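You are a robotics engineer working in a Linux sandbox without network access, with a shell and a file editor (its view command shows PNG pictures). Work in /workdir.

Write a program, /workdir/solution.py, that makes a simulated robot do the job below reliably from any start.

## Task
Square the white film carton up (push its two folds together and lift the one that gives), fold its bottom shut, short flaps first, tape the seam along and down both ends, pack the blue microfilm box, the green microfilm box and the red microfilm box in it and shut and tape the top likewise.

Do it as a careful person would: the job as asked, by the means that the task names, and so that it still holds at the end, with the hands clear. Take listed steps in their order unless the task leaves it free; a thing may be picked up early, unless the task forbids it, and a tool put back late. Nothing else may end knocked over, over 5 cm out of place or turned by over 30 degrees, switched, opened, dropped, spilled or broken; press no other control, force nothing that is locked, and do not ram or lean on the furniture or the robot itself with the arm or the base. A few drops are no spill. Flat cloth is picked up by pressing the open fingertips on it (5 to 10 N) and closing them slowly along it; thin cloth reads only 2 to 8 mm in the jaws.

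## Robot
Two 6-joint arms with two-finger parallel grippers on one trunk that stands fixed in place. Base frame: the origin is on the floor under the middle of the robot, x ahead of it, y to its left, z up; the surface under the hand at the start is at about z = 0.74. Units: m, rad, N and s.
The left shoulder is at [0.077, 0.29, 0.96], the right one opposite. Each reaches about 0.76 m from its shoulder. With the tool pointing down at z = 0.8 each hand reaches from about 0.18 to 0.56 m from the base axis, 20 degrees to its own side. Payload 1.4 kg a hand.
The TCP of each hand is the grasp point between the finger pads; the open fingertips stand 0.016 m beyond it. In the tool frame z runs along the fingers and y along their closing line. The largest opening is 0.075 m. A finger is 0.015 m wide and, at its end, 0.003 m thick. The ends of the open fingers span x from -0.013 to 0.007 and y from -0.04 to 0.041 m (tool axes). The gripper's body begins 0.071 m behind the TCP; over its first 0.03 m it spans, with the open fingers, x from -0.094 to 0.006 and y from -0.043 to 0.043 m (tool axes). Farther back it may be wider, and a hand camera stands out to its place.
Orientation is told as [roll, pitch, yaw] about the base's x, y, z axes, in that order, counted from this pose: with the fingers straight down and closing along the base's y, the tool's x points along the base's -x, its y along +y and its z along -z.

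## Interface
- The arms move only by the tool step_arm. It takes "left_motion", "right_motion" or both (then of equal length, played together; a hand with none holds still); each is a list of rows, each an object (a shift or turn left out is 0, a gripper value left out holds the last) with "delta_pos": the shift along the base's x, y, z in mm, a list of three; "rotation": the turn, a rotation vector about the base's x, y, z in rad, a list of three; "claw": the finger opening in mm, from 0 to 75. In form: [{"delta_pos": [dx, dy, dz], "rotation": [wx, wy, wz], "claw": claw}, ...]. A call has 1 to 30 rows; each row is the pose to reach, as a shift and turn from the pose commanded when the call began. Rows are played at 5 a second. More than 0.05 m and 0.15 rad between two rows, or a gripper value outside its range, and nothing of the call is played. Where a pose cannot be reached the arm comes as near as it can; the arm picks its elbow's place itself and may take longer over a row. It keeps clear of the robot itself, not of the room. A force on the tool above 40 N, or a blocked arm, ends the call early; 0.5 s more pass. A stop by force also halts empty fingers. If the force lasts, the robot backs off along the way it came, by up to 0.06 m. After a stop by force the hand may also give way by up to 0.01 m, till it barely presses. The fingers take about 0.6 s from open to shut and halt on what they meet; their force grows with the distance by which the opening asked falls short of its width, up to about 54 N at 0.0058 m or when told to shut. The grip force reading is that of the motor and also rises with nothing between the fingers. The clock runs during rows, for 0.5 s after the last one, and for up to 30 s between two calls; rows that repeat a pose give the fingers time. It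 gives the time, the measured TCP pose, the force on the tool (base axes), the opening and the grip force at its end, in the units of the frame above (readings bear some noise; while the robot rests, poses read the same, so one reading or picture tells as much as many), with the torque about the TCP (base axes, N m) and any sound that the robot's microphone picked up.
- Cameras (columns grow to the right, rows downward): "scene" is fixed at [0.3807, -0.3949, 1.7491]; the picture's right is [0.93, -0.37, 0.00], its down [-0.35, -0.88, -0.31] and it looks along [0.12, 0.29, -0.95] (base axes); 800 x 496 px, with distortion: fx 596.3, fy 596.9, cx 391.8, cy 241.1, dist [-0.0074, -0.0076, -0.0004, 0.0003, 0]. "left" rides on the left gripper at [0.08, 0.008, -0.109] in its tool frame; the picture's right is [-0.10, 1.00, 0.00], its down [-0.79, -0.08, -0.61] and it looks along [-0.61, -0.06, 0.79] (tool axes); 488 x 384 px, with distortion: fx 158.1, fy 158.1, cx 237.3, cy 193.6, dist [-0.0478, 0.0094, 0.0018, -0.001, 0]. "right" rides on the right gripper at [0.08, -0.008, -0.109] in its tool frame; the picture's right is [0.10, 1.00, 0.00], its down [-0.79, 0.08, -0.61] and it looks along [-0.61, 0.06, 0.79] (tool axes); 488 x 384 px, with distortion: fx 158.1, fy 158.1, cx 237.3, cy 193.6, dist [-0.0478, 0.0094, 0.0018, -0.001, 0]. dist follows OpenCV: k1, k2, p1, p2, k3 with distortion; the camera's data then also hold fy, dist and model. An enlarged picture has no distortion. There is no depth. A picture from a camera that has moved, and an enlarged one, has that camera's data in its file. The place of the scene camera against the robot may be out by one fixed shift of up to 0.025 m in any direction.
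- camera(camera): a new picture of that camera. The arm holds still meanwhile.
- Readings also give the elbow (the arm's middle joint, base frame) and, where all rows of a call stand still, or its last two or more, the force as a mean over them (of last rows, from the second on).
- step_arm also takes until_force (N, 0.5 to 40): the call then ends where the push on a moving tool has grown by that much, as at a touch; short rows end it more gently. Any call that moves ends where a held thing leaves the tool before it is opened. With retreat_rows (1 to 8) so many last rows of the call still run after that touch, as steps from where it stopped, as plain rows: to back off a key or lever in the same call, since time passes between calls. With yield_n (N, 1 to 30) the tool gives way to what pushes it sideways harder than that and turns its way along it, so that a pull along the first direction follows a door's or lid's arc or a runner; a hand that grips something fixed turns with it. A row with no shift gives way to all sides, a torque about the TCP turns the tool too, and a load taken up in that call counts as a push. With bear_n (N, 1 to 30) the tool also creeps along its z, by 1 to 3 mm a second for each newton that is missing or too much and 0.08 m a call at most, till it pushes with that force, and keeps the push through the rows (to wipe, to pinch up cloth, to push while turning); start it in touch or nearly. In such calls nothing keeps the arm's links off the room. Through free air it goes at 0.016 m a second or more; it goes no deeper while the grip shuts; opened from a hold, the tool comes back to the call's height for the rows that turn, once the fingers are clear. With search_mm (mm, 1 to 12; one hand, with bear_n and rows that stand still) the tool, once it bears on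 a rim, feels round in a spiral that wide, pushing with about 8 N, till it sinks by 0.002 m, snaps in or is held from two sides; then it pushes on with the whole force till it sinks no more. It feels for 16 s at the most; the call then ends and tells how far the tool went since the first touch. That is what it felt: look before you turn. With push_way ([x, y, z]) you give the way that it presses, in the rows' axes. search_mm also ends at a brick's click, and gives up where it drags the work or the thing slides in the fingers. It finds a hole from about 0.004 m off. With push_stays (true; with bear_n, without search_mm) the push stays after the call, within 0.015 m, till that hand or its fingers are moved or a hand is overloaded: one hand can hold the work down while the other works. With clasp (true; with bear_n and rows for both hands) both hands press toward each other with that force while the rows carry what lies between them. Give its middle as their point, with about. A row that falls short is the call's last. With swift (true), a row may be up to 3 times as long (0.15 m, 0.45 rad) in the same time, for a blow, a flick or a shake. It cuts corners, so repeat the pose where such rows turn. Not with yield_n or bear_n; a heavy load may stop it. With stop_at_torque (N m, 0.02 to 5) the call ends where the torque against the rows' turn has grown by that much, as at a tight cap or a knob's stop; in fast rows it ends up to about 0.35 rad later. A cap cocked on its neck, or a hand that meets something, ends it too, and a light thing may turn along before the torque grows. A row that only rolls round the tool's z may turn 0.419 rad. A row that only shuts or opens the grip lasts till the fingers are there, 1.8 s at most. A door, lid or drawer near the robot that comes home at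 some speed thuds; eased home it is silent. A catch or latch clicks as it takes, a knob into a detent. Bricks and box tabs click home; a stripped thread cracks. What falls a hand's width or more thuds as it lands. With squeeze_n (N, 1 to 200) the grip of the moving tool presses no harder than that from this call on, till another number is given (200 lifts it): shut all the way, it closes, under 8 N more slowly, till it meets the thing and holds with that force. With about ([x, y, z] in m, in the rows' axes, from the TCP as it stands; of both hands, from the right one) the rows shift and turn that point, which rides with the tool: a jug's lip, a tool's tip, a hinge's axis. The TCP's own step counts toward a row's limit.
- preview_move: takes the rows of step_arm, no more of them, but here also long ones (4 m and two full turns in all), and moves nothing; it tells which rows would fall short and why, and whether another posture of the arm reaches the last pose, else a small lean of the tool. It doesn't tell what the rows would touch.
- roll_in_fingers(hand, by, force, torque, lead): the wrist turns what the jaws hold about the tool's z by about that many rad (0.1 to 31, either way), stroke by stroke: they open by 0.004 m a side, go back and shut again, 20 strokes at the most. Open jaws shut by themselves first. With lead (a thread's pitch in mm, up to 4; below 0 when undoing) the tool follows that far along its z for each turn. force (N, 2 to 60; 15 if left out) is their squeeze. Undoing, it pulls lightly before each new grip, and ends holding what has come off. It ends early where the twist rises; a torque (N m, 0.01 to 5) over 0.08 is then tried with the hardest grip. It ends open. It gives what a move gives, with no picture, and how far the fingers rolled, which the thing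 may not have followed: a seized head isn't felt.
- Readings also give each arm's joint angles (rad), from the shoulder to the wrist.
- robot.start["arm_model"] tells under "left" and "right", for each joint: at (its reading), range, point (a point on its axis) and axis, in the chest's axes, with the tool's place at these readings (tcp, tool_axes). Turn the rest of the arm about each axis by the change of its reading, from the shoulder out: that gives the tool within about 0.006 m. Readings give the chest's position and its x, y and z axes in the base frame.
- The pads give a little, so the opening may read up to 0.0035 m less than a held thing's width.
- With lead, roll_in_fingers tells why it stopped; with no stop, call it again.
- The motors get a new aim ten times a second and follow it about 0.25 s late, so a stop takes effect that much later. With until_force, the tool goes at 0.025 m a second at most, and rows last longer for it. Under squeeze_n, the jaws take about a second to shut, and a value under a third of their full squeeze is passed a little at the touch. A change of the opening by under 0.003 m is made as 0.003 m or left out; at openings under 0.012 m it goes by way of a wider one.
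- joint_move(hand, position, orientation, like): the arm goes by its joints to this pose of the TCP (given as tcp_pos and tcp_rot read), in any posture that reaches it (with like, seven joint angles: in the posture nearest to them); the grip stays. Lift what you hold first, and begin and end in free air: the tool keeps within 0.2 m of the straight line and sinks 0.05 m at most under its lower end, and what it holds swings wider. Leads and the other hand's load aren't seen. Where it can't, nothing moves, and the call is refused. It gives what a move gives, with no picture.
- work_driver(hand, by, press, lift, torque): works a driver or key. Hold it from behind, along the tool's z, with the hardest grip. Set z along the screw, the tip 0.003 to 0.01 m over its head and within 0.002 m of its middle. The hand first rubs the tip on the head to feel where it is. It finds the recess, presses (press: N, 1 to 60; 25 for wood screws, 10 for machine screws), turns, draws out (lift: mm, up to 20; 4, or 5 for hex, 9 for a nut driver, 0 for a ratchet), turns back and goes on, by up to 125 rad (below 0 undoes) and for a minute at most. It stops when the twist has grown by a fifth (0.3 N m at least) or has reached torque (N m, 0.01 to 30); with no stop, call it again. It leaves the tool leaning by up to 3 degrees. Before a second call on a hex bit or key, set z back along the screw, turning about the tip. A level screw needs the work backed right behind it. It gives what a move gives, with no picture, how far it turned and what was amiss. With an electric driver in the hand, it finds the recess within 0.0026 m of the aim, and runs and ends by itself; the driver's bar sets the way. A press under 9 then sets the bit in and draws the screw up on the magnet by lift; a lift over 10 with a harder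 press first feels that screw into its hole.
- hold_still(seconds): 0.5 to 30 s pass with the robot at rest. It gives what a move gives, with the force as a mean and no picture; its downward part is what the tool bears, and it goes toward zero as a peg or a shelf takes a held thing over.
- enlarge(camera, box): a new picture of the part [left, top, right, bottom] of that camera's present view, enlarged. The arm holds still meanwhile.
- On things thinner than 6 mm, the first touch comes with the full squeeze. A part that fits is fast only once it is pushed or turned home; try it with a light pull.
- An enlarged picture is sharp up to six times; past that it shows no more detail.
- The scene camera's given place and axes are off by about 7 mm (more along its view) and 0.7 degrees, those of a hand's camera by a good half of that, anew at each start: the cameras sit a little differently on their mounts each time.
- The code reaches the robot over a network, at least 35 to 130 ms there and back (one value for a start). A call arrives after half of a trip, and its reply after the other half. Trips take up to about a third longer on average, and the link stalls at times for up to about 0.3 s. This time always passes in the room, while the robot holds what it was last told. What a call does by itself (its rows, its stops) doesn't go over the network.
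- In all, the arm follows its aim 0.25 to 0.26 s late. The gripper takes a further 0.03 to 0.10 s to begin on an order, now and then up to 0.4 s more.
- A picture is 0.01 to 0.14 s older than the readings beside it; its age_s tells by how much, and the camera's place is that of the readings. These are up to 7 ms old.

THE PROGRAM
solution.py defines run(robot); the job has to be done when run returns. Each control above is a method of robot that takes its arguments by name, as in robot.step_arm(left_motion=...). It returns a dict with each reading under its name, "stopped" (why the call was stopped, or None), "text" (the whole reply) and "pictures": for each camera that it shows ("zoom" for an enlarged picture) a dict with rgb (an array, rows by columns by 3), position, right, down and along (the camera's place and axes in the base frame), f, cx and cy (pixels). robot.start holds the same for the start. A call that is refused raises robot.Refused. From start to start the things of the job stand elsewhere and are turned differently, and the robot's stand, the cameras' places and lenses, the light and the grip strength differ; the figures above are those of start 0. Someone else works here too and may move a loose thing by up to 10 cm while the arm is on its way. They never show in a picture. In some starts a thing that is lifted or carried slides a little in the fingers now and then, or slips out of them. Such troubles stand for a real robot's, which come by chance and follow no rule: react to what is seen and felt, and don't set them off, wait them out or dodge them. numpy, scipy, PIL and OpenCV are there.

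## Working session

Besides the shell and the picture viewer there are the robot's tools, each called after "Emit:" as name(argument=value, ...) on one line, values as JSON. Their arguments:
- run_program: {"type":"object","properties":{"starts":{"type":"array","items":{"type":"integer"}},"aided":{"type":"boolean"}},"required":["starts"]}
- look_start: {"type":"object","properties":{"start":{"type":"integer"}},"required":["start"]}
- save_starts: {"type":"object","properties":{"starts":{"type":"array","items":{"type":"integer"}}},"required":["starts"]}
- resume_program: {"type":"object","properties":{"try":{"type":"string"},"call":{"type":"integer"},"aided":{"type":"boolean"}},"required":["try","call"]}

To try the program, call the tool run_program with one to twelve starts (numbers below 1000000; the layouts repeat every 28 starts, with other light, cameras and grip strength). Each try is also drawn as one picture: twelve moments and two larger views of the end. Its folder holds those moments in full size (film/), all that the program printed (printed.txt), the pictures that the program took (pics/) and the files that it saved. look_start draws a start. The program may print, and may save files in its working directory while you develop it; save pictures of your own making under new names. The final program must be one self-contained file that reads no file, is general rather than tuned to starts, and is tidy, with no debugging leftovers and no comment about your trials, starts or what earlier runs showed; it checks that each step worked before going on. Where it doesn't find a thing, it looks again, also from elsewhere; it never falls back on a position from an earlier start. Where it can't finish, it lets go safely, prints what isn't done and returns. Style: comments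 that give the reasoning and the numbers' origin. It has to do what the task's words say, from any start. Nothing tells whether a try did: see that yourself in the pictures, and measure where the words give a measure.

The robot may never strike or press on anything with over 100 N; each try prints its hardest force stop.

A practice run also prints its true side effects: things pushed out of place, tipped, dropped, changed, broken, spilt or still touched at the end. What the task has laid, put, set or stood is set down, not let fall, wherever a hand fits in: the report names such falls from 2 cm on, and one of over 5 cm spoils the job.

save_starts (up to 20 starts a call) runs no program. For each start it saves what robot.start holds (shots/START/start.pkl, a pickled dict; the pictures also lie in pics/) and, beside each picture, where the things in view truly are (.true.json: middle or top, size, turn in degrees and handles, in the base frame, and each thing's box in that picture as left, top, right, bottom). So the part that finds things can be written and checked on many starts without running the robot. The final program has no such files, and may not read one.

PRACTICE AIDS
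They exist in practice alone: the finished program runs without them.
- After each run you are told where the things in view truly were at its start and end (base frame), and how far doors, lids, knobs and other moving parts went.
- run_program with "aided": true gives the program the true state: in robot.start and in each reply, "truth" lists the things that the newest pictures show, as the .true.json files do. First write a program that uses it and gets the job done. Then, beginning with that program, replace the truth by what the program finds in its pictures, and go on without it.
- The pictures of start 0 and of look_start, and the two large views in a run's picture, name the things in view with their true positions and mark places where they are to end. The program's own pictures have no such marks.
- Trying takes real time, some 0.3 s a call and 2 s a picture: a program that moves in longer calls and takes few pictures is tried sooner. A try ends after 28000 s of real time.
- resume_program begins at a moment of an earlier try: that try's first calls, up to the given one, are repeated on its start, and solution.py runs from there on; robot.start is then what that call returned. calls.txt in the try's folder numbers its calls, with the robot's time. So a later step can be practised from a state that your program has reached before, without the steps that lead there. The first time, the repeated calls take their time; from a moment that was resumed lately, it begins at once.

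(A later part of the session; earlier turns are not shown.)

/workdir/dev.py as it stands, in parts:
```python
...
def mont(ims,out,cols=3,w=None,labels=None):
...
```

```bash
cd /workdir; cat p/20_hands.py p/30_things.py
```

```text
# ---------------------------------------------------------------- moving

ARM_GAP = 0.03                             # the robot refuses to bring its arms much nearer to each other
NO_BALLS = np.zeros((0, 4))


class Hands:
    """Both arms: what they were last told, where they are, and moves along lines or round obstacles."""

    def __init__(self, robot):
        self.robot = robot
        self.reply = robot.start
        self.arm = {h: Arm(robot.start, h) for h in HANDS}
        self.aim = {h: self.at(h) for h in HANDS}
        self.load = {h: NO_BALLS for h in HANDS}               # balls of what is carried, in the tool frame
        self.weight = {h: [] for h in HANDS}                   # and its weight as a load

    def obstacles(self):
        return {}

    def at(self, hand):
        turn = Rotation.from_euler("xyz", self.reply[hand + "_tcp_rot"]).as_matrix()
        return pose(self.reply[hand + "_tcp_pos"], turn @ DOWN)

    def joints(self, hand):
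        return np.array(self.reply[hand + "_joint angles"])[JOINTS]

    def width(self, hand):
        return self.reply[hand + "_width"]

    def shape(self, hand, opening=None):
        return np.vstack([gripper_balls(self.width(hand) if opening is None else opening), self.load[hand]])

    def carry(self, hand, grip=None, balls=NO_BALLS, weight=0.0, middle=(0, 0, 0)):
        """Note what a hand holds; grip is the tool's pose in the thing's frame."""
        back = np.eye(4) if grip is None else inv(grip)
        self.load[hand] = np.c_[app(back, balls[:, :3]), balls[:, 3]]
        self.weight[hand] = [(app(back, middle), -weight * EZ)]

    def pushing(self, hand, T, force=(0, 0, 0), at=TIP):
        """The aim with which the tool rests at T, bears what it carries and pushes with this force."""
        return self.arm[hand].against(T, self.weight[hand] + [(at, -np.asarray(force, float))])

    def wait(self, seconds):
        self.reply = self.robot.hold_still(seconds=seconds)

    def go(self, left=None, right=None, step=0.03, turn=0.1, claw=None, rest=0, **options):
        """Straight moves through one pose or a list of them for each hand, by step and turn a row, with
        `rest` still rows at the end. claw gives openings in m."""
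        claw = claw or {}
        ways = {h: [self.aim[h]] + (T if isinstance(T, list) else [T])
                for h, T in zip(HANDS, (left, right)) if T is not None}
        count = max([len(w) for w in ways.values()] + [2])
        ways.update({h: [self.aim[h]] * count for h in claw if h not in ways})
        rows = []
        for k in range(count - 1):
            n = max(1, math.ceil(max(max(np.divide(apart(w[k], w[k + 1]), (step, turn))) for w in ways.values())))
            rows += [{h: between(w[k], w[k + 1], (i + 1) / n) for h, w in ways.items()} for i in range(n)]
        rows += rows[-1:] * rest
        while rows:
            motion = {h + "_motion": [{"delta_pos": (1e3 * (row[h][:3, 3] - self.aim[h][:3, 3])).tolist(),
                                       "rotation": rotvec(row[h][:3, :3] @ self.aim[h][:3, :3].T).tolist(),
                                       **({"claw": 1e3 * claw[h]} if h in claw else {})} for row in rows[:30]]
                      for h in ways}
            self.reply = self.robot.step_arm(**motion, **options)
            self.after_step()  #D
            why = self.reply["stopped"] or ("out of reach" if "out of reach" in self.reply["text"] else None)
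            if why is None:
                self.aim.update(rows[:30][-1])
                rows = rows[30:]
                continue
            # After a stop the robot counts on from where the tools are.
            self.aim.update({h: self.at(h) for h in ways})
            if "left the tool" not in why or any(len(self.load[h]) for h in ways):
                raise Failed("a move was cut short: " + why)
            # A flap sliding off an empty hand counts as a lost load, too; that move simply goes on.
            rows = rows[int(re.search(r"row (\d+)", why).group(1)) - 1:]
            rows = [{h: between(self.aim[h], rows[0][h], f) for h in ways} for f in (0.33, 0.67)] + rows

    def move(self, hand, poses, claw=None, **options):
        self.go(**{hand: poses}, claw=None if claw is None else {hand: claw}, **options)

    def jaws(self, hand, opening, **options):
        self.go(claw={hand: opening}, rest=2, **options)

    def relax(self, hand):
        """Stop pushing: aim at where the tool is."""
        self.move(hand, self.pushing(hand, self.at(hand)), step=0.01)

    def room(self, ignore=()):
        return Room({name: box for name, box in self.obstacles().items() if not name.startswith(tuple(ignore))})

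    def clearance(self, hand, poses, shape, room, margin=0.06):
        """The least gap to the obstacles over these poses; -1 if one of them is out of reach."""
        joints = []
        for T in poses:
            joints.append(self.arm[hand].ik(T, margin))
            if joints[-1] is None:
                return -1.0
        return min(room.gaps(self.arm[hand].balls(q, shape)).min() for q in joints)

    def travel(self, hand, goal, claw=None, ignore=(), margin=0.025, step=0.04):
        """Bring one hand to a pose, round the obstacles and the other arm."""
        arm, other = self.arm[hand], OTHER[hand]
        goal = self.pushing(hand, goal)
        start, end = arm.ik(self.aim[hand], -0.01), arm.ik(goal, 0.0)
        if end is None:
            raise Failed("a pose is out of the %s arm's reach" % hand)
        start = self.joints(hand) if start is None else start
        room = self.room(ignore)
        shape = self.shape(hand) if claw is None else np.vstack([self.shape(hand), gripper_balls(claw)])
        fellow = self.arm[other].balls(self.joints(other), self.shape(other))[::2]

        def gaps(q):
            balls = arm.balls(q, shape)
            return np.append(room.gaps(balls), ball_gap(balls[::2], fellow) - ARM_GAP)

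        # What is nearer than the margin at either end may be passed as near as that, but only near that end.
        ends = [(q, np.minimum(gaps(q), margin) - 0.003) for q in (start, end)]

        def free(q):
            need = np.min([least + 0.06 * np.abs(q - there).max() for there, least in ends], axis=0)
            return np.all(gaps(q) > np.minimum(need, margin - 0.003))

        way = find_way(start, end, free, np.maximum(arm.lo + 0.05, [-1.6, -1, 0.4, -2, 0, -3]), arm.hi - 0.05)
        if way is None:
            raise Failed("no free way for the %s arm" % hand)
        poses = []
        for a, b in zip(way, way[1:]):
            n = int(max(np.abs(b - a).max() / 0.09, apart(arm.fk(a), arm.fk(b))[0] / (0.8 * step))) + 1
            poses += [arm.fk(a + (b - a) * (i + 1) / n) for i in range(n)] + [arm.fk(b)]
        self.move(hand, poses[:-1], claw, step=step + 0.008, turn=0.145)


# ---------------------------------------------------------------- the things of the job
# Sizes are those of the job's own things, measured once from enlarged pictures.

TABLE = 0.74
LONG, WIDE, CARD = 0.12, 0.085, 0.0035     # half length and width between the inner faces; thickness
WALL, END_WALL, FLAP = 0.058, 0.0545, 0.085    # half heights of the long and short walls; flap length
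OPEN, SHUT = (0, 0, 0, 0), (90, 90, 90, 90)    # flap angles: near, left, far, right
BOX = np.array([0.049, 0.02, 0.049])       # half sizes of a microfilm box
COLOURS = ("blue", "green", "red")
STRADDLE = 0.038                           # the opening with which one hand holds both long flaps down


@dataclass
class Carton:
    """The carton at a place on the table: x away from the robot, y along its length to the left.
    Lying, the place is under its lower long wall and the upper flaps face the robot."""
    place: np.ndarray
    standing: bool = False
    square: float = 90.0                   # angle between a long and a short wall; 2 degrees when flat
    upper: tuple = OPEN
    lower: tuple = OPEN

    def middle(self):
        """The frame in the middle of the tube, z toward the upper flaps."""
        if self.standing:
            return self.place @ pose(EZ * (WALL + (FLAP if self.lower == OPEN else CARD)))
        a = rad(self.square)
        return self.place @ pose([0, -WIDE * math.cos(a), WIDE * math.sin(a) + CARD], rot(EY, -np.pi / 2))

    def top(self):
        """The frame in the middle of the opening, at the height of the long flaps' creases."""
        return self.middle() @ pose(EZ * WALL)

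    def plates(self):
        """Walls and flaps as boxes: a pose and half sizes each."""
        a, middle, plates = rad(self.square), self.middle(), {}
        across = WIDE * np.array([math.sin(a), -math.cos(a), 0])
        corners = [-across - LONG * EY, -across + LONG * EY, across + LONG * EY, across - LONG * EY]
        for i in range(4):
            p, q = corners[i], corners[(i + 1) % 4]
            along, half, height = unit(q - p), np.linalg.norm(q - p) / 2, (WALL, END_WALL)[i % 2]
            out = np.cross(EZ, along)
            plates["wall %d" % i] = (middle @ pose((p + q + out * CARD) / 2, axes(out, along)),
                                     [half, height, CARD / 2])
            for end, angles in ((1, self.upper), (-1, self.lower)):
                c, s = math.cos(rad(angles[i])), math.sin(rad(angles[i]))
                way, face = end * EZ * c - out * s, out * c + end * EZ * s
                centre = (p + q + way * FLAP + face * CARD) / 2 + end * EZ * height
                plates["flap %d %d" % (i, end)] = (middle @ pose(centre, axes(face, along)),
                                                   [half, FLAP / 2, CARD / 2])
        return plates


# The tape gun's frame, as it lies: x from the handle to the roller, z up. The tape leaves toward +y.
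ROLLER, ROLLER_R = np.array([0.141, -0.05, 0.0]), 0.0125
ROLL, ROLL_R = np.array([0.034, 0.0075, 0.0]), 0.055
HANDLE_Y, GUN_HALF = -0.017, np.array([0.154, 0.063, 0.029])
GUN_WEIGHT, GUN_MIDDLE = 4.3, np.array([0.02, 0.0, 0.0])
GUN_BALLS = np.array([(x, HANDLE_Y, 0, 0.016) for x in np.linspace(-0.14, -0.03, 6)]
                     + [(*(ROLL + 0.03 * rot(EZ, a)[:, 0]), 0.029) for a in np.arange(8) * np.pi / 4]
                     + [(x, y, z, 0.0125) for x, y in ((0.141, -0.05), (0.137, -0.03), (0.11, -0.028))
                        for z in (-0.016, 0.016)])
BOX_BALLS = np.array([(x, 0, z, 0.02) for x in np.linspace(-0.032, 0.032, 3) for z in np.linspace(-0.029, 0.029, 3)])


def leaning(side, lean, pitch=0.0, turn=0.0):
    """Fingers down and closing along x, the wrist leaning toward the side's end (+1 left) and back toward
    the robot by pitch, all turned about the vertical. The camera is on the left. Angles in degrees."""
    down = [0, -side * math.sin(rad(lean)), -math.cos(rad(lean))]
    return rot(EZ, rad(turn)) @ rot(EY, -rad(pitch)) @ axes(down, EY)


def on_flap(out, crease, angle, r):
    """A point on a flap's outer face, r from its crease, with the flap's direction and outward normal."""
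    c, s = math.cos(rad(angle)), math.sin(rad(angle))
    way, face = EZ * c - out * s, out * c + EZ * s
    return crease + way * r + face * CARD, way, face


def creaser(side, angle):
    """Shut fingertips on the middle of a short flap. The left hand has its slanted side toward the flap,
    so it must lean farther to stay clear of it."""
    out = side * EY
    point, _, face = on_flap(out, out * LONG - EZ * CARD, angle, 0.06)
    lean = np.interp(angle, [0, 105], [58, 34] if side > 0 else [35, 20])
    return tip_pose(point + 0.0015 * face, leaning(side, lean, 15 if side > 0 else 25))


def presser(height):
    """The right gripper with its slanted side level, which is long enough to lie on both short flaps."""
    z = rot(EZ, rad(2)) @ rot(EX, -rad(49.5)) @ EY
    return tip_pose([-0.034, 0.066, height], axes(z, EZ), (-0.006, 0, 0.016))


def far_grip(angle):
    """The left jaws round the left edge of the far flap. They point nearly along its crease, so that
    folding it is mostly a roll of the wrist."""
    point, way, face = on_flap(EX, EX * WIDE, angle, 0.052)
    return pose(point - face * CARD / 2 + EY * 0.103, axes(-way * math.cos(rad(70)) - EY * math.sin(rad(70)), -way))


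def anchor(angle, lift=0.0):
    """The right fingertips on the far flap."""
    point, _, face = on_flap(EX, EX * WIDE, angle, 0.045)
    return tip_pose(point + face * lift - EY * 0.06, leaning(-1, 18, 18))


def holder(angle, lift=0.0):
    """The left hand, open by STRADDLE, with its near fingertip on the near flap. When that is shut, the
    other fingertip is on the far flap."""
    point, _, face = on_flap(-EX, -EX * WIDE, angle, WIDE - 0.018)
    R = leaning(1, 36, np.interp(angle, [0, 90], [15, 0]), 22)
    return tip_pose(point + face * lift + EY * 0.078, R, TIP - np.sign(R[0, 1]) * EY * (STRADDLE / 2 + 0.001))


def steadier(lift=0.0):
    """The shut left fingertips on the lid, turned so that the left arm passes above the right one."""
    return tip_pose([-0.045, 0.065, CARD + lift], leaning(1, 28, 15) @ rot(EZ, -rad(45)))


def clasp(side, pitch, slant=66):
    """A shut hand's tips at the origin, on an end wall. They only bite within 30 degrees of its normal."""
    z = rot(EY, rad(pitch)) @ [math.cos(rad(slant)), -side * math.sin(rad(slant)), 0]
    return tip_pose(np.zeros(3), axes(z, -side * EY), (0.005, 0, 0.016))


def gun_grip(flip, x, lean=0):
    """The tool in the gun's frame, from above on the handle; flip 1 has the camera toward the roller.
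    With a lean the wrist stays back toward the handle's end."""
    return backed(pose([x, HANDLE_Y, 0], rot(EY, -rad(lean)) @ axes(-EZ, flip * EX)), -0.008)


def box_grip(flip, x=0.0, lean=0, tilt=0, depth=0.014):
    """The tool in a box's frame (x along it, z up), on its two large faces and depth below its top."""
    return pose([x, 0, BOX[2] - depth], rot(EX, rad(tilt)) @ rot(EY, -rad(lean)) @ axes(-EZ, flip * EX))


def gun_at(y, z, lean):
    """The gun's pose with its roller over the seam, the handle leaning to the left by lean degrees."""
    return tip_pose([0, y, z], axes(-EX, -rot(EX, -rad(lean)) @ EZ), ROLLER)
```

```bash
cd /workdir; cat src/dv.py; echo ------; cat src/gun.py; echo -----; cat src/ro.py; echo ----; cat e11.py; echo ----; cat mk.sh; cat src/quiet.py; cat src/cam.py; cat dev.py; cat res.py; cat src/res.py
```

```text
np.set_printoptions(precision=3, suppress=True, linewidth=220)
import builtins
_log = open('log.txt', 'w')
def print(*a): builtins.print(*a, file=_log, flush=True)
def carton_boxes(C, flaps={}):
    """C: frame at the middle of the tube; x = u (length), y = v (to the top), z = front -> back."""
    B = {}
    for n, out, half, hh, along in (('f', -EZ, 0.085, 0.058, 0.12), ('b', EZ, 0.085, 0.058, 0.12), ('l', -EX, 0.12, 0.0545, 0.085), ('r', EX, 0.12, 0.0545, 0.085)):
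        side = np.cross(EY, out)
        B['c'+n] = (C @ pose(out * (half + 0.00175), np.column_stack([side, EY, out])), np.array([along, hh, 0.00175]))
        for e, sg in (('B', -1), ('T', 1)):
            a = np.radians(flaps.get(n + e, 0)); d = sg * EY * np.cos(a) - out * np.sin(a); nn = out * np.cos(a) + sg * EY * np.sin(a)
            B['c'+n + e] = (C @ pose(out * half + sg * EY * hh + d * 0.0425 + nn * 0.00175, np.column_stack([np.cross(d, nn), d, nn])), np.array([along, 0.0425, 0.00175]))
    return B
class Dev(Hands):
    def __init__(s, robot):
        if 'arm_model' not in robot.start: robot.start.update(START)
        super().__init__(robot); s.truth = {}
        if robot.start['time_s'] > 0 and AIM: s.aim = {h: np.array(T) for h, T in AIM.items()}
        s.boxes = {'table': (pose([0.7, 0, 0.69]), [0.53, 1, 0.05]), 'chest': (pose([0.0, 0, 0.7]), [0.11, 0.2, 0.2])}
    def look(s, cam='scene'):
        r = s.robot.camera(camera=cam)
        for t in r.get('truth', []): s.truth[t['name'].replace('white film ', '')] = t
        s.seen = [t['name'].replace('white film ', '') for t in r.get('truth', [])]
    def F(b, tag, cams=('scene', 'left', 'right')):
        seen = set()
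        for c in cams: b.look(c); seen |= set(b.seen)
        o = tag
        for n in sorted(seen):
            t = b.truth[n]
            if 'now' in t and abs(t['now']) > 2.5 and n not in ('carton back wall', 'carton right wall'): o += ' %s=%.1f' % (n.split()[1][:2] + n.split()[2][0], t['now'])
            elif 'gun' in n: o += ' gun %s y%.0f t%.0f' % (t['centre'], t['yaw'], t['tilt'])
            elif not any(k in n for k in ('carton', 'box', 'leaflet')): o += ' NEW %s' % t
        t = b.truth.get('carton')
        if t: o += ' C %s y%.0f t%.0f' % (t['centre'], t['yaw'], t['tilt'])
        print(o, 't=%.1f' % b.reply['time_s'], *[(b.lag(h) * 1e3).round() for h in HANDS], *[l for l in b.reply['text'].split('\n') if 'sound' in l or 'heard' in l])
    def line(s, *a, **k):
        ok = super().line(*a, **k)
        open('aims.txt', 'a').write(repr((s.reply['time_s'], {h: T.tolist() for h, T in s.aim.items()})) + '\n')
        for l in s.reply['text'].split('\n'):
            if 'heard' in l: print('      ',l)
        if not ok: print('STOP', s.reply['stopped'], [l[-110:] for l in s.reply['text'].split('\n') if 'reach' in l])
        return ok
    def tube(s):
        T = s.truth; f = np.array(T['carton']['centre']); k = np.array(T['carton back wall']['centre']); y = rad(T['carton']['yaw'])
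        u = np.array([np.cos(y), np.sin(y), 0]); return pose((f + k) / 2, axes(k - f - u * ((k - f) @ u), u))
    def world(s):
        T = s.truth
        fl = {n.split()[1][0] + n.split()[2][0].upper(): t['now'] for n, t in T.items() if 'flap' in n}
        s.boxes.update(carton_boxes(s.tube(), fl))
        for n, t in T.items():
            if 'box' in n: s.boxes[n] = (flat_pose(*t['centre'][:2], rad(t['yaw']), 0.789), [0.049, 0.02, 0.049])
            if 'gun' in n: s.boxes['gun'] = (flat_pose(*t['centre'][:2], rad(t['yaw']), 0.769), [0.154, 0.063, 0.029])
------
ROLLER=np.array([0.141,-0.05,0.0])
def gun_grasp(flip,xg,al=90,deep=0.008):
    al=rad(al); z=EX*np.cos(al)-EZ*np.sin(al); x=flip*(EX*np.sin(al)+EZ*np.cos(al))
    return pose(np.array([xg,-0.017,0])+z*deep,axes(z,x))
def gun_at(p,t,phi):
    """gun pose with roller centre at p, travel t, lean phi (deg)"""
    phi=rad(phi); return tip_pose(p,axes(np.cross(EZ,t),-EZ*np.cos(phi)-t*np.sin(phi)),ROLLER)
GUN=np.array([(x,-0.017,0,0.016) for x in np.linspace(-0.14,-0.03,6)]+[(0.034+0.03*np.cos(a),0.0075+0.03*np.sin(a),0,0.029) for a in np.arange(8)*np.pi/4]+[(x,y,z,0.0125) for x,y in ((0.141,-0.05),(0.137,-0.03),(0.11,-0.028)) for z in (-0.016,0.016)])
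def carried(B,G): return np.c_[app(inv(G),B[:,:3]),B[:,3]]
def ft(b,h): print('   F',np.array(b.reply[h+'_ft_force']),np.array(b.reply[h+'_ft_torque']),'w',b.width(h),'rot lag',np.degrees(rotvec(b.at(h)[:3,:3]@b.aim[h][:3,:3].T)).round(1))
CAM=np.array([0.08,0.0,-0.109]); CAMZ=unit([-0.61,0,0.79])
def zoom_at(b,cam,P,half=60):
    r=b.robot.camera(camera=cam); c=Cam(r['pictures'][cam]); u,v=c.px(P); H,W=c.rgb.shape[:2]
    u=np.clip(u,half,W-half); v=np.clip(v,half*0.75,H-half*0.75)
    return b.robot.enlarge(camera=cam,box=[int(u-half),int(v-half*0.75),int(u+half),int(v+half*0.75)])
def jac(arm,q):
    T,P=arm.chain(q); J=[]
    for i in range(6):
        d=q.copy(); d[i]+=1e-5; U=arm.fk(d); J.append(np.r_[U[:3,3]-T[:3,3],rotvec(U[:3,:3]@T[:3,:3].T)]/1e-5)
    return np.array(J).T
def jl(b,h):
    a=b.arm[h]; q=a.ik(b.at(h),-1); q0=a.ik(b.aim[h],-1)
    tau=jac(a,q).T@np.r_[b.reply[h+'_ft_force'],b.reply[h+'_ft_torque']]
    print('   JL',h,'dq',np.degrees(q-q0).round(2),'tau',tau.round(2),'F',b.reply[h+'_ft_force'])
KJ=np.array([300,350,350,17,13.5,11.5])
def loaded(arm,T,loads):
    """loads: (point in tool frame, force on the tool in base axes)"""
    q=arm.ik(T,-1); w=np.zeros(6)
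    for p,f in loads: w+=np.r_[f,np.cross(T[:3,:3]@p,f)]
    return arm.fk(q-jac(arm,q).T@w/KJ)
-----
def roll(b,F,P,edge,hang,x_end,y_end=None,p0=30,g=66,cam=(1,1),N=7):
    """F: frame on the table under the carton's middle; P: pivot (x,z) in it; edge: x of the far edge; x_end: where that edge ends"""
    def H(K,back,N=0,L=0): return [loaded(b.arm[h],K@clasp(SIDE[h],p0,g,cam=c,back=back),[(TIP,K[:3,1]*SIDE[h]*N-EZ*L)]) for h,c in zip(HANDS,cam)]
    K=F@pose([P[0],0,P[1]])
    for h,T in zip(HANDS,H(K,0.025)): b.travel(h,T,0.0,margin=0.015)
    b.go(*H(K,0.0),step=0.012); b.go(*H(K,0,N),step=0.005,rest=2); b.F('clasped',('scene',))
    v=np.array([P[0]-edge,0,P[1]]); R=np.linalg.norm(v)
    E=pose([x_end,F[1,3] if y_end is None else y_end,0.74]); arc=[E@pose(rot(EY,rad(t))@v) for t in np.linspace(hang,90,5)]
    up=F@pose([P[0]+0.04,0,R+0.012]); over=pose([arc[0][0,3]-0.01,arc[0][1,3],0.74+R+0.012])
    def go(Ks,**k): L=[H(k_,0,N,0.6) for k_ in Ks]; b.go([l[0] for l in L],[l[1] for l in L],**k)
    go([up],step=0.008); b.F('lifted',('scene',)); go([over],step=0.015,rest=2); b.F('over',('scene',)); b.wait(0.5);  b.F('over',('scene',))
    go(arc,step=0.008,rest=1); b.F('down',('scene',))
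    b.go(*H(arc[-1],0.004),step=0.006); b.go(*H(arc[-1],0.025),step=0.015); b.F('set',('scene',)); print(b.tube()[:3,3]); b.world()
----
def up(T,z): return pose(T[:3,3]+EZ*z,T[:3,:3])
def clasp_pose(C, side, at, pitch0, gapw, beta=np.radians(58)):
    z = -side * EX * np.sin(beta) + pitch0 * np.cos(beta)
    return C @ tip_pose(side * EX * (0.1235 + gapw) + at, tool_R(z, pitch0), (-0.005, 0, 0.016))
def frame(b):
    b.look(); t=b.truth['carton']; y=np.radians(t['yaw']); c=np.array(t['centre']); c[2]=0.74
    u=np.array([np.cos(y),np.sin(y),0]); return c,u,np.cross(EZ,u),y
def opening(b):
    robot=b.robot
    b.swing(left=pose([0.25,0.35,1.02],DOWN),right=pose([0.25,-0.45,1.02],DOWN),claw={'left':0,'right':0})
    c,u,v,y=frame(b); Y=rot(EZ,y+np.pi/2)
    RL=Y@rot(EY,-0.5)@tool_R(-EZ,EY)
    RR=lambda t: Y@rot(EX,t)@rot(EY,-0.4)@DOWN
    TL=lambda a,z: tip_pose(c+u*0.0+v*a+EZ*z,RL); TR=lambda p,t: tip_pose(p,RR(t),(0,0.003,0.016))
    pr=c+u*0.293
    b.swing(left=TL(-0.11,0.15),right=TR(pr+EZ*0.14,0.25))
    b.go(left=TL(-0.11,0.025),right=TR(pr+u*0.01+EZ*0.03,0.25))
    b.go(left=TL(-0.11,0.0),right=TR(pr+u*0.01-EZ*0.008,0.25),step=0.004)
    zl=app(b.at('left'),[0,0,0.016])[2]-0.74; zr=app(b.at('right'),[0,0.003,0.016])[2]-0.74; print('touch',zl-0.0112,zr)
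    b.go(left=[TL(-0.11,zl+0.01),TL(-0.165,zl+0.01),TL(-0.165,zl-0.004)],step=0.01)
    b.go(left=TL(-0.134,zl-0.004),step=0.004)
    b.go(left=TL(-0.132,zl-0.02),right=TR(pr+u*0.01+EZ*(zr+0.002),0.25),step=0.004); b.rep(); b.state()
    c,u,v,y=frame(b); hinge=c+u*0.12+EZ*0.003
    def arc(d,r=None):
        a=np.radians(d); r=r or np.interp(d,[0,60],[0.155,0.155]); o=np.interp(d,[0,20],[-zr,0.004])
        return TR(hinge+r*(u*np.cos(a)+EZ*np.sin(a))+o*(u*np.sin(a)-EZ*np.cos(a)),np.interp(d,[0,50,90,170],[0.25,0.6,0.7,0.4]))
    b.go(right=arc(0),step=0.004)
    b.go(right=[arc(d) for d in np.arange(2,20,2)]); b.state()
    b.go(right=[arc(d) for d in np.arange(20,136,5)]); b.r=robot.hold_still(seconds=25); b.state('over')
    b.go(right=[arc(d) for d in np.arange(130,74,-5)]); b.go(right=arc(65,0.2)); b.state('off')
    T=b.cmd['left'].copy(); T[:3,3]+=EZ*0.04-v*0.02; b.go(left=T); b.go(left=pose(T[:3,3]-v*0.03+EZ*0.06,T[:3,:3])); b.state('free')
def stand(b):
    robot=b.robot
    c,u,v,y=frame(b)
    C=pose(c+EZ*0.0885,np.column_stack([u,v,EZ]))
    p0=np.radians(10); d=EY*np.cos(p0)-EZ*np.sin(p0); at=EZ*0.035
    H=lambda C,g: dict(left=clasp_pose(C,-1,at,d,g),right=clasp_pose(C,1,at,d,g))
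    b.swing(left=pose([0.28,0.1,1.0],tool_R([0.45,-0.45,-0.77],[-1,0.6,0])))
    b.swing(**{h:up(T,0.09) for h,T in H(C,0.05).items()},claw={'left':50,'right':50})
    b.go(**H(C,0.04)); b.go(**H(C,0.0),step=0.01)
    b.go(**H(C,-0.026),step=0.004); b.rep(); b.state()
    def Ct(f):
        a=f*np.pi/2; R=rot(EZ,-np.pi/2+(y+np.pi/2)*(1-f))@rot(EX,-a)
        p=c+(np.array([0.45,-0.08,0.74])-c)*f
        return pose(p+EZ*(0.143*np.sin(a)+0.0885*np.cos(a)+0.012*min(1,f*10)),R)
    for f0,f1 in ((0,0.2),(0.2,0.4),(0.4,0.7),(0.7,1)):
        L=[H(Ct(f),-0.026) for f in np.linspace(f0,f1,8)[1:]]
        b.go(left=[x['left'] for x in L],right=[x['right'] for x in L]); b.state()
    b.go(**H(up(Ct(1),-0.005),-0.026),step=0.005); b.rep()
    b.go(**H(up(Ct(1),-0.009),0.0),step=0.005);b.go(**H(up(Ct(1),-0.009),0.03),step=0.01); b.state()
def run(robot):
    b=Bot(robot); opening(b); stand(b)
----
cd /workdir; cat p/00_geo.py p/10_arm.py p/20_hands.py src/s.py src/res.py src/dv.py "$@" > solution.py; python3 -m py_compile solution.py
import builtins
_LOG = []
def print(*a, **k):
    with open('log.txt', 'a') as f: builtins.print(*a, file=f)
class Cam:
    def __init__(s, p):
        s.rgb = p['rgb']; s.pos = np.array(p['position'], float)
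        U, _, V = np.linalg.svd(np.array([p['right'], p['down'], p['along']], float).T)
        s.R = U @ V
        s.K = np.array([[p['f'], 0, p['cx']], [0, p.get('fy', p['f']), p['cy']], [0, 0, 1.0]])
        s.dist = np.array(p.get('dist', np.zeros(5)), float)
    def px(s, P):
        c = (np.asarray(P, float) - s.pos) @ s.R
        x, y = c[..., 0] / c[..., 2], c[..., 1] / c[..., 2]
        k1, k2, p1, p2, _ = s.dist; r = x * x + y * y; g = 1 + k1 * r + k2 * r * r
        return np.stack([s.K[0, 0] * (x * g + 2 * p1 * x * y + p2 * (r + 2 * x * x)) + s.K[0, 2],
                         s.K[1, 1] * (y * g + p1 * (r + 2 * y * y) + 2 * p2 * x * y) + s.K[1, 2]], -1)
    def ray(s, uv):
        uv = np.asarray(uv, float)
        n = cv2.undistortPointsIter(uv.reshape(-1, 1, 2), s.K, s.dist, None, None, (3, 20, 1e-6)).reshape(-1, 2)
        d = np.c_[n, np.ones(len(n))] @ s.R.T
        return (d / np.linalg.norm(d, axis=1, keepdims=True)).reshape(uv.shape[:-1] + (3,))
    def on_z(s, uv, z):
        d = s.ray(uv)
        return s.pos + d * ((z - s.pos[2]) / d[..., 2:3])
import json,pickle,glob,os,sys,time,itertools
from PIL import Image
for f in ['p/00_geo','p/10_arm','p/30_things','src/cam']: exec(open(f'/workdir/{f}.py').read())
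np.set_printoptions(precision=3, suppress=True, linewidth=220)
def loadpic(path):
    path=path.replace('.png','')
    p=json.load(open(path+'.json')); p['rgb']=np.array(Image.open(path+'.png').convert('RGB')); return p
def start(s): return pickle.load(open(f'/workdir/shots/{s}/start.pkl','rb'))
def last(n=0): return sorted(glob.glob('/workdir/runs/*'),key=os.path.getmtime)[-1-n]
def mont(ims,out,cols=3,w=None,labels=None):
    ims=[np.array(Image.open(i).convert('RGB')) if isinstance(i,str) else i for i in ims]
    w=w or ims[0].shape[1]
    ims=[cv2.resize(i,(w,int(i.shape[0]*w/i.shape[1])),interpolation=cv2.INTER_AREA if w<i.shape[1] else cv2.INTER_CUBIC) for i in ims]
    h=max(i.shape[0] for i in ims); R=(len(ims)+cols-1)//cols
    W=np.zeros((R*h,cols*w,3),np.uint8)
    for k,i in enumerate(ims):
        if i.ndim==2: i=np.dstack([i]*3)
        i=i.copy()
        if labels: cv2.putText(i,str(labels[k]),(3,14),0,0.5,(255,255,0),1)
        W[k//cols*h:k//cols*h+i.shape[0],k%cols*w:k%cols*w+w]=i
    Image.fromarray(W).save('/workdir/v/'+out,quality=90)
S6=start(6); A={h:Arm(S6,h) for h in HANDS}
_s=open('/workdir/src/dv.py').read(); exec(_s[_s.index('def carton_boxes'):_s.index('class Dev')])
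# usage: res.py run call  -> src/res.py with the aims at that call
import sys,glob,os
aim={}
if len(sys.argv)>1:
    d=glob.glob('/workdir/runs/%03d_*'%int(sys.argv[1]))[0]
    t=float([l for l in open(d+'/calls.txt') if l.split()[0]==sys.argv[2]][0].split()[1])
    s=open(d+'/solution.py').read()
    if '\nAIM = ' in s: aim=eval(s.split('\nAIM = ')[1].split('\n')[0])
    if os.path.exists(d+'/aims.txt'):
        for l in open(d+'/aims.txt'):
            tt,a=eval(l)
            if tt<=t+0.06: aim=a
open('/workdir/src/res.py','w').write('\nAIM = %r\n'%aim)

AIM = {'left': [[0.011936037064463324, 0.9993918350385778, -0.0327641736874325, 0.4514211973887329], [0.3418033697149121, -0.03487061725293934, -0.939124324306388, 0.10543691089957852], [-0.9396956887581888, 1.0517770771064001e-05, -0.3420117138617471, 0.9774784931750192], [0.0, 0.0, 0.0, 1.0]], 'right': [[0.6427876167113434, 0.7660444501860656, -1.4282748463712313e-12, 0.40088337504869564], [0.7660444437123571, -0.64278760908963, 1.6909940679426313e-11, -0.6492296115206201], [-1.2036189389849161e-11, 1.1964145228087508e-11, -1.0000000099999715, 0.851], [0.0, 0.0, 0.0, 1.0]]}
```

```bash
cd /workdir; cat src/cl.py; echo ------; cat src/tp.py; echo -----; cat t8.py; cat sh.py; ls runs | tail -3; cat shots/0/pics/*scene*.true.json | head -80
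```

```text
def work_frame(b):
    """top middle of the standing carton: x across away from robot, y along the seam to the left"""
    b.look(); C=b.tube(); y=-C[:3,0] if C[1,0]<0 else C[:3,0]; y=unit([y[0],y[1],0])
    return pose(C[:3,3]+EZ*0.058,np.column_stack([np.cross(y,EZ),y,EZ]))
def presser(h,x=-0.052,y=0.066,e=49.5,s=-1,gam=-8):
    e=rad(e); g=rad(gam); return tip_pose([x,-s*y,h],axes([np.sin(g)*np.cos(e),-s*np.cos(g)*np.cos(e),-np.sin(e)],[0,0,1]),(-0.006,0,0.016))
def far_grip(th,back=0,tilt=55,r=0.06,y=0.095,flip=1,s=1):
    th=rad(th); g=rad(tilt); d=EZ*np.cos(th)-EX*np.sin(th); n=EX*np.cos(th)+EZ*np.sin(th)
    return backed(pose(EX*0.085+n*0.00175+d*r+EY*y*s,axes(-d*np.cos(g)-s*EY*np.sin(g),flip*d)),back)
def near_push(th,y=0.0,lean=30,r=0.07,w=0.07,dz=0,s=-1):
    th=rad(th); g=rad(lean); d=EZ*np.cos(th)+EX*np.sin(th); n=-EX*np.cos(th)+EZ*np.sin(th)
    R=axes([0,-s*np.sin(g),-np.cos(g)],[0,s,0])
    return tip_pose(-EX*0.085+n*0.0035+d*r+EY*y+EX*w/2+EZ*dz,R)
def flap_grip(side,th,back=0,tilt=55,r=0.05,y=0.1,flip=-1,s=1):
    """side +1 far, -1 near; s = end from which the hand comes"""
    th=rad(th); g=rad(tilt); d=EZ*np.cos(th)-side*EX*np.sin(th); n=side*EX*np.cos(th)+EZ*np.sin(th)
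    z=-d*np.cos(g)-s*EY*np.sin(g)
    return backed(pose(side*EX*0.085+n*0.00175+d*r+EY*y*s,axes(z,flip*(d*np.sin(g)-s*EY*np.cos(g)))),back)
def holder(h,y=0.09,lean=45,x=0.0,s=1,sg=1,pitch=0):
    g=rad(lean); return tip_pose([x,y,h],rot(EY,-rad(pitch))@axes([0,-s*np.sin(g),-np.cos(g)],[0,sg*s,0]))
def clasp(s,p,g=55,half=0.1235,cam=1,back=0):
    """hand on side s (+1 left) with both fingertips on the end wall; p pitch (0 forward, 90 down)"""
    p,g=rad(p),rad(g); z=np.array([np.cos(g)*np.cos(p),-s*np.sin(g),-np.cos(g)*np.sin(p)])
    return tip_pose(s*EY*(half+back),axes(z,-cam*s*EY),(0.007 if cam>0 else -0.006,0,0.016))
------
def taper(b,h,G,W):
    Gi=inv(G)
    def aim(y,z,phi,f=(0,0),x=0):
        return loaded(b.arm[h],W@gun_at(np.array([x,y,z]),EY,phi)@G,[(app(Gi,[0.02,0,0]),-4.3*EZ),(app(Gi,ROLLER),W[:3,:3]@np.array([0,f[0],f[1]]))])
    def st(tag,cams=('scene',)):
        snd=[l for l in b.reply['text'].split('\n') if 'heard' in l]
        b.look(); T=b.truth; p=app(inv(W)@b.at(h)@Gi,ROLLER)
        print(tag,'roller',(p*1e3).round(),'F',b.reply[h+'_ft_force'],'C',T['carton']['centre'],T['carton']['yaw'],[(n.split()[1][:2]+n.split()[2][0],t['now']) for n,t in T.items() if 'flap' in n and 1.5<abs(t['now']) and abs(t['now']-90)>1],snd)
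    def go(*a,step=0.005,rest=1,**k): return b.line(**{h:aim(*a,**k)},step=step,turn=0.05,rest=rest)
    return aim,st,go
-----
exec(open('dev.py').read())
gb=gripper_balls(0.07)
def truth(s): return {t['name'].replace('white film ',''):t for f in glob.glob(f'shots/{s}/pics/*.true.json') for t in (lambda j: j if isinstance(j,list) else j['things'])(json.load(open(f)))}
for s in range(28):
    T=truth(s); o=''
    for c in COLOURS:
        t=T[c+' microfilm box']; B=flat_pose(*t['centre'][:2],rad(t['yaw']),0.789); best=None
        for tilt in (0,10,-10,20,-20,30,-30):
            for lean in (0,15,-15,30,-30,45,-45,60,-60):
                for flip in (1,-1):
                    for x in (0,-0.025,0.025):
                        G=box_grip(flip,x,lean,tilt)
                        if best is None and A['left'].ik(B@G,0.06) is not None and A['left'].ik(backed(B@G,0.05),0.06) is not None and A['left'].ik(raised(B@G,0.02),0.06) is not None: best=(tilt,lean,flip,x)
        if best is None or best[0]!=0 or abs(best[1])>30: o+=' %s %s %s'%(t['centre'][:2],t['yaw'],best)
    if o: print(s,o)
# usage: sh.py [-r run] [-c cols] [-w width] [-b l,t,r,b] items...   item: call number, or glob word such as scene
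import os
if os.path.exists('/workdir/v/a.jpg'): os.remove('/workdir/v/a.jpg')
exec(open('/workdir/dev.py').read())
import argparse
p=argparse.ArgumentParser(); p.add_argument('-r'); p.add_argument('-c',type=int,default=2); p.add_argument('-w',type=int,default=600); p.add_argument('-b'); p.add_argument('-n',type=int); p.add_argument('items',nargs='*')
a=p.parse_args()
d=glob.glob('/workdir/runs/%03d_*'%int(a.r))[0] if a.r else last()
F=[]
key=lambda f:int(os.path.basename(f).split('_')[0])
for i in a.items:
    if i.isdigit(): F+=glob.glob(d+'/pics/%03d_*.png'%int(i))
    elif i=='film': F+=sorted(glob.glob(d+'/film/*.png'))
    else: F+=[f for f in sorted(glob.glob(d+'/pics/*%s*.png'%i),key=key) if key(f)]
if a.n: F=F[-a.n:]
ims=[]
for f in F:
    im=np.array(Image.open(f).convert('RGB'))
    if a.b and ('scene' in f or 'film' in f):
        l,t,r,b=map(int,a.b.split(',')); im=im[t:b,l:r]
    ims.append(im)
mont(ims,'a.jpg',a.c,a.w,[os.path.basename(f)[:-4] for f in F]); print(d,len(F))
047_start27
048_start27
049_start27
{"time_s": 0.0, "things": [{"name": "blue microfilm box", "centre": [0.567, 0.081, 0.789], "size": [0.098, 0.04, 0.098], "yaw": -43.0, "tilt": 0, "foot_top_z": [0.74, 0.838], "box": [373, 91, 433, 153]}, {"name": "white film carton inside", "top": [0.431, -0.14, 0.828], "size": [0.228, 0.158], "yaw": -84.0}, {"name": "green microfilm box", "centre": [0.513, 0.218, 0.789], "size": [0.098, 0.04, 0.098], "yaw": -129.0, "tilt": 0, "foot_top_z": [0.74, 0.838], "box": [327, 31, 368, 109]}, {"name": "red microfilm box", "centre": [0.404, 0.153, 0.789], "size": [0.098, 0.04, 0.098], "yaw": 63.0, "tilt": 0, "foot_top_z": [0.74, 0.838], "box": [288, 81, 318, 117]}, {"name": "white film carton left bottom flap", "centre": [0.382, -0.11, 0.749], "handles": [[0.35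, -0.141, 0.75]], "moves": "turns", "axis": [0.11, -0.99, 0.03], "pivot": [0.425, -0.106, 0.749], "now": 0.0, "shut_open": [90.0, 0.0], "box": [312, 212, 388, 311]}, {"name": "white film carton front bottom flap", "centre": [0.382, -0.146, 0.742], "handles": [[0.343, -0.11, 0.742]], "moves": "turns", "axis": [-0.11, 0.99, 0.0], "pivot": [0.425, -0.141, 0.742], "now": 0.0, "shut_open": [90.0, 0.0], "box": [317, 262, 387, 315]}, {"name": "white film carton left wall", "centre": [0.479, -0.1, 0.749], "moves": "turns", "axis": [-0.99, -0.11, 0.0], "pivot": [0.488, -0.184, 0.75], "now": 2.0, "shut_open": [90.0, 0.0], "box": [346, 182, 445, 290]}, {"name": "white film carton back bottom flap", "centre": [0.4, -0.314, 0.752], "handles": [[0.369, -0.357, 0.752]], "moves": "turns", "axis": [0.11, -0.99, 0.0], "pivot": [0.443, -0.31, 0.752], "now": 0.0, "shut_open": [90.0, 0.0], "box": [342, 292, 454, 444]}, {"name": "white film carton back wall", "centre": [0.5, -0.304, 0.752], "moves": "turns", "axis": [-0.99, -0.11, 0.0], "pivot": [0.513, -0.423, 0.75], "now": 178.0, "shut_open": [90.0, 0.0], "box": [386, 260, 518, 421]}, {"name": "white film carton left top flap", "centre": [0.576, -0.09, 0.749], "handles": [[0.61, -0.086, 0.749]], "moves": "turns", "axis": [-0.11, 0.99, -0.03], "pivot": [0.533, -0.094, 0.749], "now": 0.0, "shut_open": [90.0, 0.0], "box": [400, 164, 486, 260]}, {"name": "white film carton front top flap", "centre": [0.583, -0.124, 0.742], "handles": [[0.618, -0.121, 0.742]], "moves": "turns", "axis": [0.11, -0.99, 0.0], "pivot": [0.54, -0.129, 0.742], "now": 0.0, "shut_open": [90.0, 0.0], "box": [441, 164, 488, 261]}, {"name": "white film carton back top flap", "centre": [0.601, -0.293, 0.752], "handles": [[0.636, -0.29, 0.752]], "moves": "turns", "axis": [-0.11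, 0.99, 0.0], "pivot": [0.558, -0.298, 0.752], "now": 0.0, "shut_open": [90.0, 0.0], "box": [448, 240, 562, 384]}]}
```

View /workdir/start0/pics/000_scene.png

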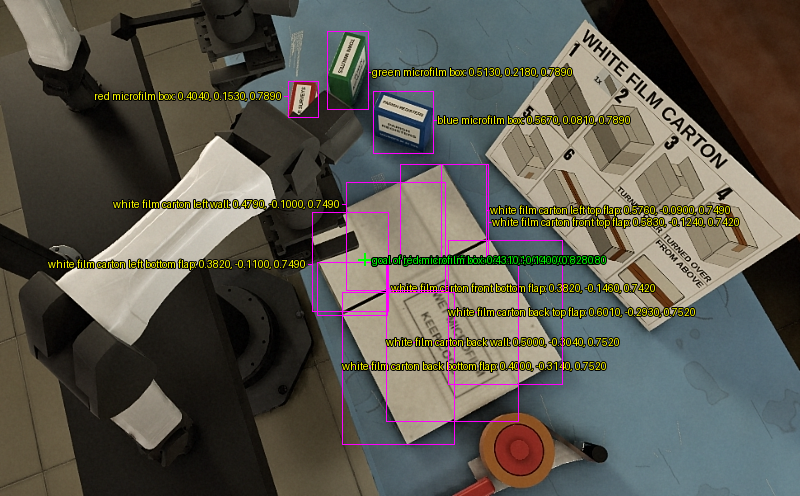

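```bash
cd /workdir; cat > t9.py <<'E'
exec(open('dev.py').read())
mont([f'shots/{s}/pics/000_scene.png' for s in range(28)],'a.jpg',5,400,list(range(28)))
E
python3 t9.py; ls shots/0/pics; for f in e19 e20 e21 e22 e23 e24 e25 e26; do echo "== $f"; cat $f.py; done
```

```text
000_left.json
000_left.png
000_left.true.json
000_right.json
000_right.png
000_right.true.json
000_scene.json
000_scene.png
000_scene.true.json
== e19
def run(robot):
    b=Dev(robot); b.F('start'); b.world(); W=work_frame(b); W[2,3]=0.942
    W0=flat_pose(0.349+0.0868,-0.157-0.0015,rad(1),0.942); b.aim['left']=W0@flap_grip(-1,80,0,80)
    RH=lambda h,x,p: W@holder(h,y=-0.04,lean=30,s=-1,sg=-1,x=x,pitch=p)
    b.travel('right',RH(0.08,0.025,15),0.07,margin=0.015)
    b.move('right',RH(0.045,0.015,6),step=0.008); b.F('hook')
    b.move('right',RH(0.02,0.0,2),0.05,step=0.008); b.F('down')
    b.move('right',RH(0.008,0.0,0),0.035,step=0.008,rest=2); b.F('down2'); zoom_at(b,'right',app(b.at('right'),TIP),90)
    b.jaws('left',0.025); b.F('opened'); zoom_at(b,'left',app(b.at('left'),TIP),90)
    for i in range(3): b.line(left=backed(b.aim['left'],0.02),step=0.01); b.F('out')
    for h in (0,-0.01,-0.02): b.move('right',RH(h,0,0),step=0.005); b.F('shut %.3f'%h)
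    zoom_at(b,'right',app(b.at('right'),TIP),90)
== e20
def run(robot):
    b=Dev(robot); b.F('start'); b.world(); W=work_frame(b); jl(b,'right')
    LH=lambda h,y=0.085,x=0: W@holder(h,y=y,lean=40,x=x)
    b.travel('left',LH(0.025),0.035,margin=0.015); jl(b,'left')
    for h,y in ((0,0.085),(-0.01,0.09),(-0.024,0.098)): b.move('left',LH(h,y),step=0.006,rest=2); b.F('L %.3f'%h); jl(b,'left')
    b.move('right',[raised(b.at('right'),0.0),raised(b.at('right'),0.03)],step=0.01); b.F('swapped'); b.world(); jl(b,'left'); zoom_at(b,'left',app(b.at('left'),TIP),90)
    h='right'
    def gun_pose(): t=b.truth['red tape gun']; return flat_pose(*t['centre'][:2],rad(t['yaw']),0.769)
    T=flat_pose(0.475,-0.505,rad(15),0.769); G=gun_grasp(-1,-0.085)
    b.travel(h,raised(T@G,0.07),0.06); b.move(h,T@G,step=0.01); b.jaws(h,0)
    b.move(h,raised(T@G,0.04),step=0.01,rest=2); jl(b,h)
    T2=flat_pose(0.42,-0.6,rad(50),0.769)
    b.move(h,raised(T2@G,0.04)); b.move(h,T2@G,step=0.008); b.jaws(h,0.06); b.move(h,raised(T2@G,0.09)); b.F('put'); b.world()
    T=gun_pose(); G=gun_grasp(1,-0.05)
    b.travel(h,raised(T@G,0.07),0.06); b.move(h,T@G,step=0.01); b.jaws(h,0)
    b.move(h,raised(T@G,0.1),step=0.015,rest=3); jl(b,h)
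    del b.boxes['gun']; b.load[h]=carried(GUN,G); W=work_frame(b); print(W)
    b.travel(h,W@gun_at(np.array([0,-0.18,-0.03]),EY,-15)@G); b.F('upright'); ft(b,h); jl(b,h)
== e21
def run(robot):
    b=Dev(robot); h='right'; G=gun_grasp(1,-0.05); W=work_frame(b); Gi=inv(G)
    def aim(y,z,phi,f=(0,0)):
        return loaded(b.arm[h],W@gun_at(np.array([0,y,z]),EY,phi)@G,[(app(Gi,[0.02,0,0]),-4.3*EZ),(app(Gi,ROLLER),W[:3,:3]@np.array([0,f[0],f[1]]))])
    def st(tag,z=True):
        b.F(tag,('scene',)); p=app(inv(W)@b.at(h)@Gi,ROLLER); print('   roller',p); jl(b,h)
        if z: zoom_at(b,'scene',app(W,[0,-0.11,-0.01]),60)
    def go(*a,step=0.005): b.line(right=aim(*a),step=step,turn=0.04,rest=2)
    go(-0.16,-0.05,-25); st('near')
    go(-0.136,-0.05,-25,(-4,0)); st('press'); b.wait(1)
    go(-0.136,-0.025,-25,(-4,0)); st('up')
    go(-0.136,0.003,-20,(-4,0)); st('up')
    go(-0.133,0.012,-10,(-3,3)); go(-0.122,0.016,5,(0,4)); st('corner')
    go(-0.08,0.016,15,(0,5)); st('along')
    go(-0.04,0.016,15,(0,5)); st('along')
    go(-0.04,0.04,15); st('lift')
== e22
def run(robot):
    b=Dev(robot); h='right'; G=gun_grasp(1,-0.05); W=work_frame(b); Gi=inv(G)
    def aim(y,z,phi,f=(0,0)):
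        return loaded(b.arm[h],W@gun_at(np.array([0,y,z]),EY,phi)@G,[(app(Gi,[0.02,0,0]),-4.3*EZ),(app(Gi,ROLLER),W[:3,:3]@np.array([0,f[0],f[1]]))])
    def st(tag,z=True):
        b.F(tag,('scene',)); p=app(inv(W)@b.at(h)@Gi,ROLLER); print('   roller',p); jl(b,h)
        if z: zoom_at(b,'scene',app(W,[0,-0.06,-0.01]),90); zoom_at(b,'left',app(W,[0,-0.06,0.02]),70)
    def go(*a,step=0.01): b.line(right=aim(*a),step=step,turn=0.04,rest=2)
    go(-0.04,0.08,5); st('lift')
    go(-0.3,0.08,-20,step=0.02); st('away')
    b.move('left',[b.at('left'),raised(b.at('left'),0.03)],step=0.01); st('left off'); b.wait(20); st('later',False)
    print(b.robot.camera(camera='scene')['text'])
    print([t for n,t in b.truth.items() if 'flap' not in n and 'wall' not in n])
== e23
def run(robot):
    b=Dev(robot); h='right'; G=gun_grasp(1,-0.05); W=work_frame(b); aim,st,go=taper(b,h,G,W)
    go(-0.16,-0.05,-25); go(-0.136,-0.05,-25,(-3,0)); st('press')
    go(-0.136,-0.025,-25,(-3,0)); st('up')
    go(-0.136,0.0,-20,(-3,0)); st('up')
    go(-0.134,0.016,-10,(-2,0)); st('up'); go(-0.12,0.019,5); st('corner')
    go(-0.11,0.016,15,(0,3)); st('on')
    for y in (-0.09,-0.07,-0.05): go(y,0.016,15,(0,3)); st('along'); zoom_at(b,'scene',app(W,[0,-0.06,-0.01]),80)
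    b.move('left',[b.at('left'),raised(b.at('left'),0.03),moved(b.at('left'),[-0.03,0.25,0.05])],step=0.02); st('left off')
    for y in (-0.02,0.01,0.04,0.07,0.1): go(y,0.016,15,(0,3)); st('along')
    zoom_at(b,'scene',app(W,[0,-0.02,-0.01]),100); zoom_at(b,'left',app(W,[0,0.06,0.0]),90)
== e24
def run(robot):
    b=Dev(robot); h='right'; G=gun_grasp(1,-0.05); W=work_frame(b); aim,st,go=taper(b,h,G,W); b.world(); b.load[h]=carried(GUN,G)
    LH=lambda z: W@tip_pose([-0.045,0.06,z],holder(0,lean=30,pitch=15)[:3,:3]@rot(EZ,rad(-45)))
    b.travel('left',pose([0.3,0.42,1.0],DOWN),0.0)
    go(0.11,0.016,45,(0,4)); go(0.112,0.016,80,(0,3)); st('end')
    b.travel('left',LH(0.03),margin=0.02); st('left there')
    b.move('left',LH(0.0035),step=0.008); b.move('left',loaded(b.arm['left'],LH(0.0035),[(TIP,10*EZ)]),step=0.005,rest=2); jl(b,'left'); b.look()
    go(0.126,0.016,85,(0,1)); st('corner')
    go(0.136,0.003,90,(1,0)); st('corner')
    go(0.136,-0.008,95,(5,0)); st('corner')
    go(0.136,-0.03,95,(5,0)); st('down')
    go(0.136,-0.055,95,(5,0)); st('down')
    go(0.136,-0.055,80,(4,0)); st('tilt')
    go(0.14,-0.055,68,(4,0)); st('tilt')
    go(0.17,-0.055,70); st('off')
    b.move('left',[b.at('left'),LH(0.03)]); b.travel('left',pose([0.3,0.42,1.0],DOWN),0.07)
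    go(0.2,0.0,40,step=0.03); go(0.2,0.1,15,step=0.03); go(-0.2,0.1,0,step=0.03); st('off')
    zoom_at(b,'scene',app(W,[0,0.0,-0.01]),100)
    b.world(); b.travel('left',W@holder(0.03,y=0.24,lean=70),0.07); zoom_at(b,'left',app(W,[0,0.12,-0.02]),90)
== e25
def run(robot):
    b=Dev(robot); W=work_frame(b); b.world()
    roll(b,moved(W,-EZ*0.202),(-0.055,0.152),0.0885,68,0.34)
    C=b.tube(); F=flat_pose(C[0,3],C[1,3],yaw_of(C)+np.pi/2,0.74)
    roll(b,F,(-0.038,0.098),0.0615,68,0.36)
== e26
def run(robot):
    b=Dev(robot); b.look()
    for p,g,cam,w,N in ((55,45,(1,1),0.0,6),(55,45,(1,1),0.03,6),(55,45,(-1,1),0.0,10),(30,60,(1,1),0.0,6),(30,60,(1,1),0.03,6),(30,70,(1,1),0.0,6),(30,70,(1,1),0.0,10)):
        W=work_frame(b); b.world(); K=moved(W,-EZ*0.05)
        def H(K,back,N=0,L=0): return [loaded(b.arm[h],K@clasp(SIDE[h],p,g,cam=c,back=back),[(TIP,K[:3,1]*SIDE[h]*N-EZ*L)]) for h,c in zip(HANDS,cam)]
        try:
            for h,T in zip(HANDS,H(K,0.025)): b.travel(h,T,w,margin=0.015)
        except Failed as e: print(p,g,cam,e); continue
        b.go(*H(K,0.0),step=0.01); b.go(*H(K,0,N),step=0.005,rest=2)
        tips=lambda: np.array([app(inv(K)@b.at(h),TIP)*1e3 for h in HANDS]).round().tolist()
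        t0=tips(); b.go(*H(raised(K,0.02),0,N,0.6),step=0.005,rest=2); b.look(); z=b.tube()[2,3]; t1=tips(); b.wait(3); b.look()
        print(p,g,cam,w,N,t0,t1,'lift',round(z-0.884,3),round(b.tube()[2,3]-0.884,3),b.reply['left_ft_force'],b.reply['right_ft_force'])
        b.go(*H(K,0,N),step=0.005,rest=1); b.go(*H(K,0.0),step=0.005); b.go(*H(K,0.025),step=0.01)
```

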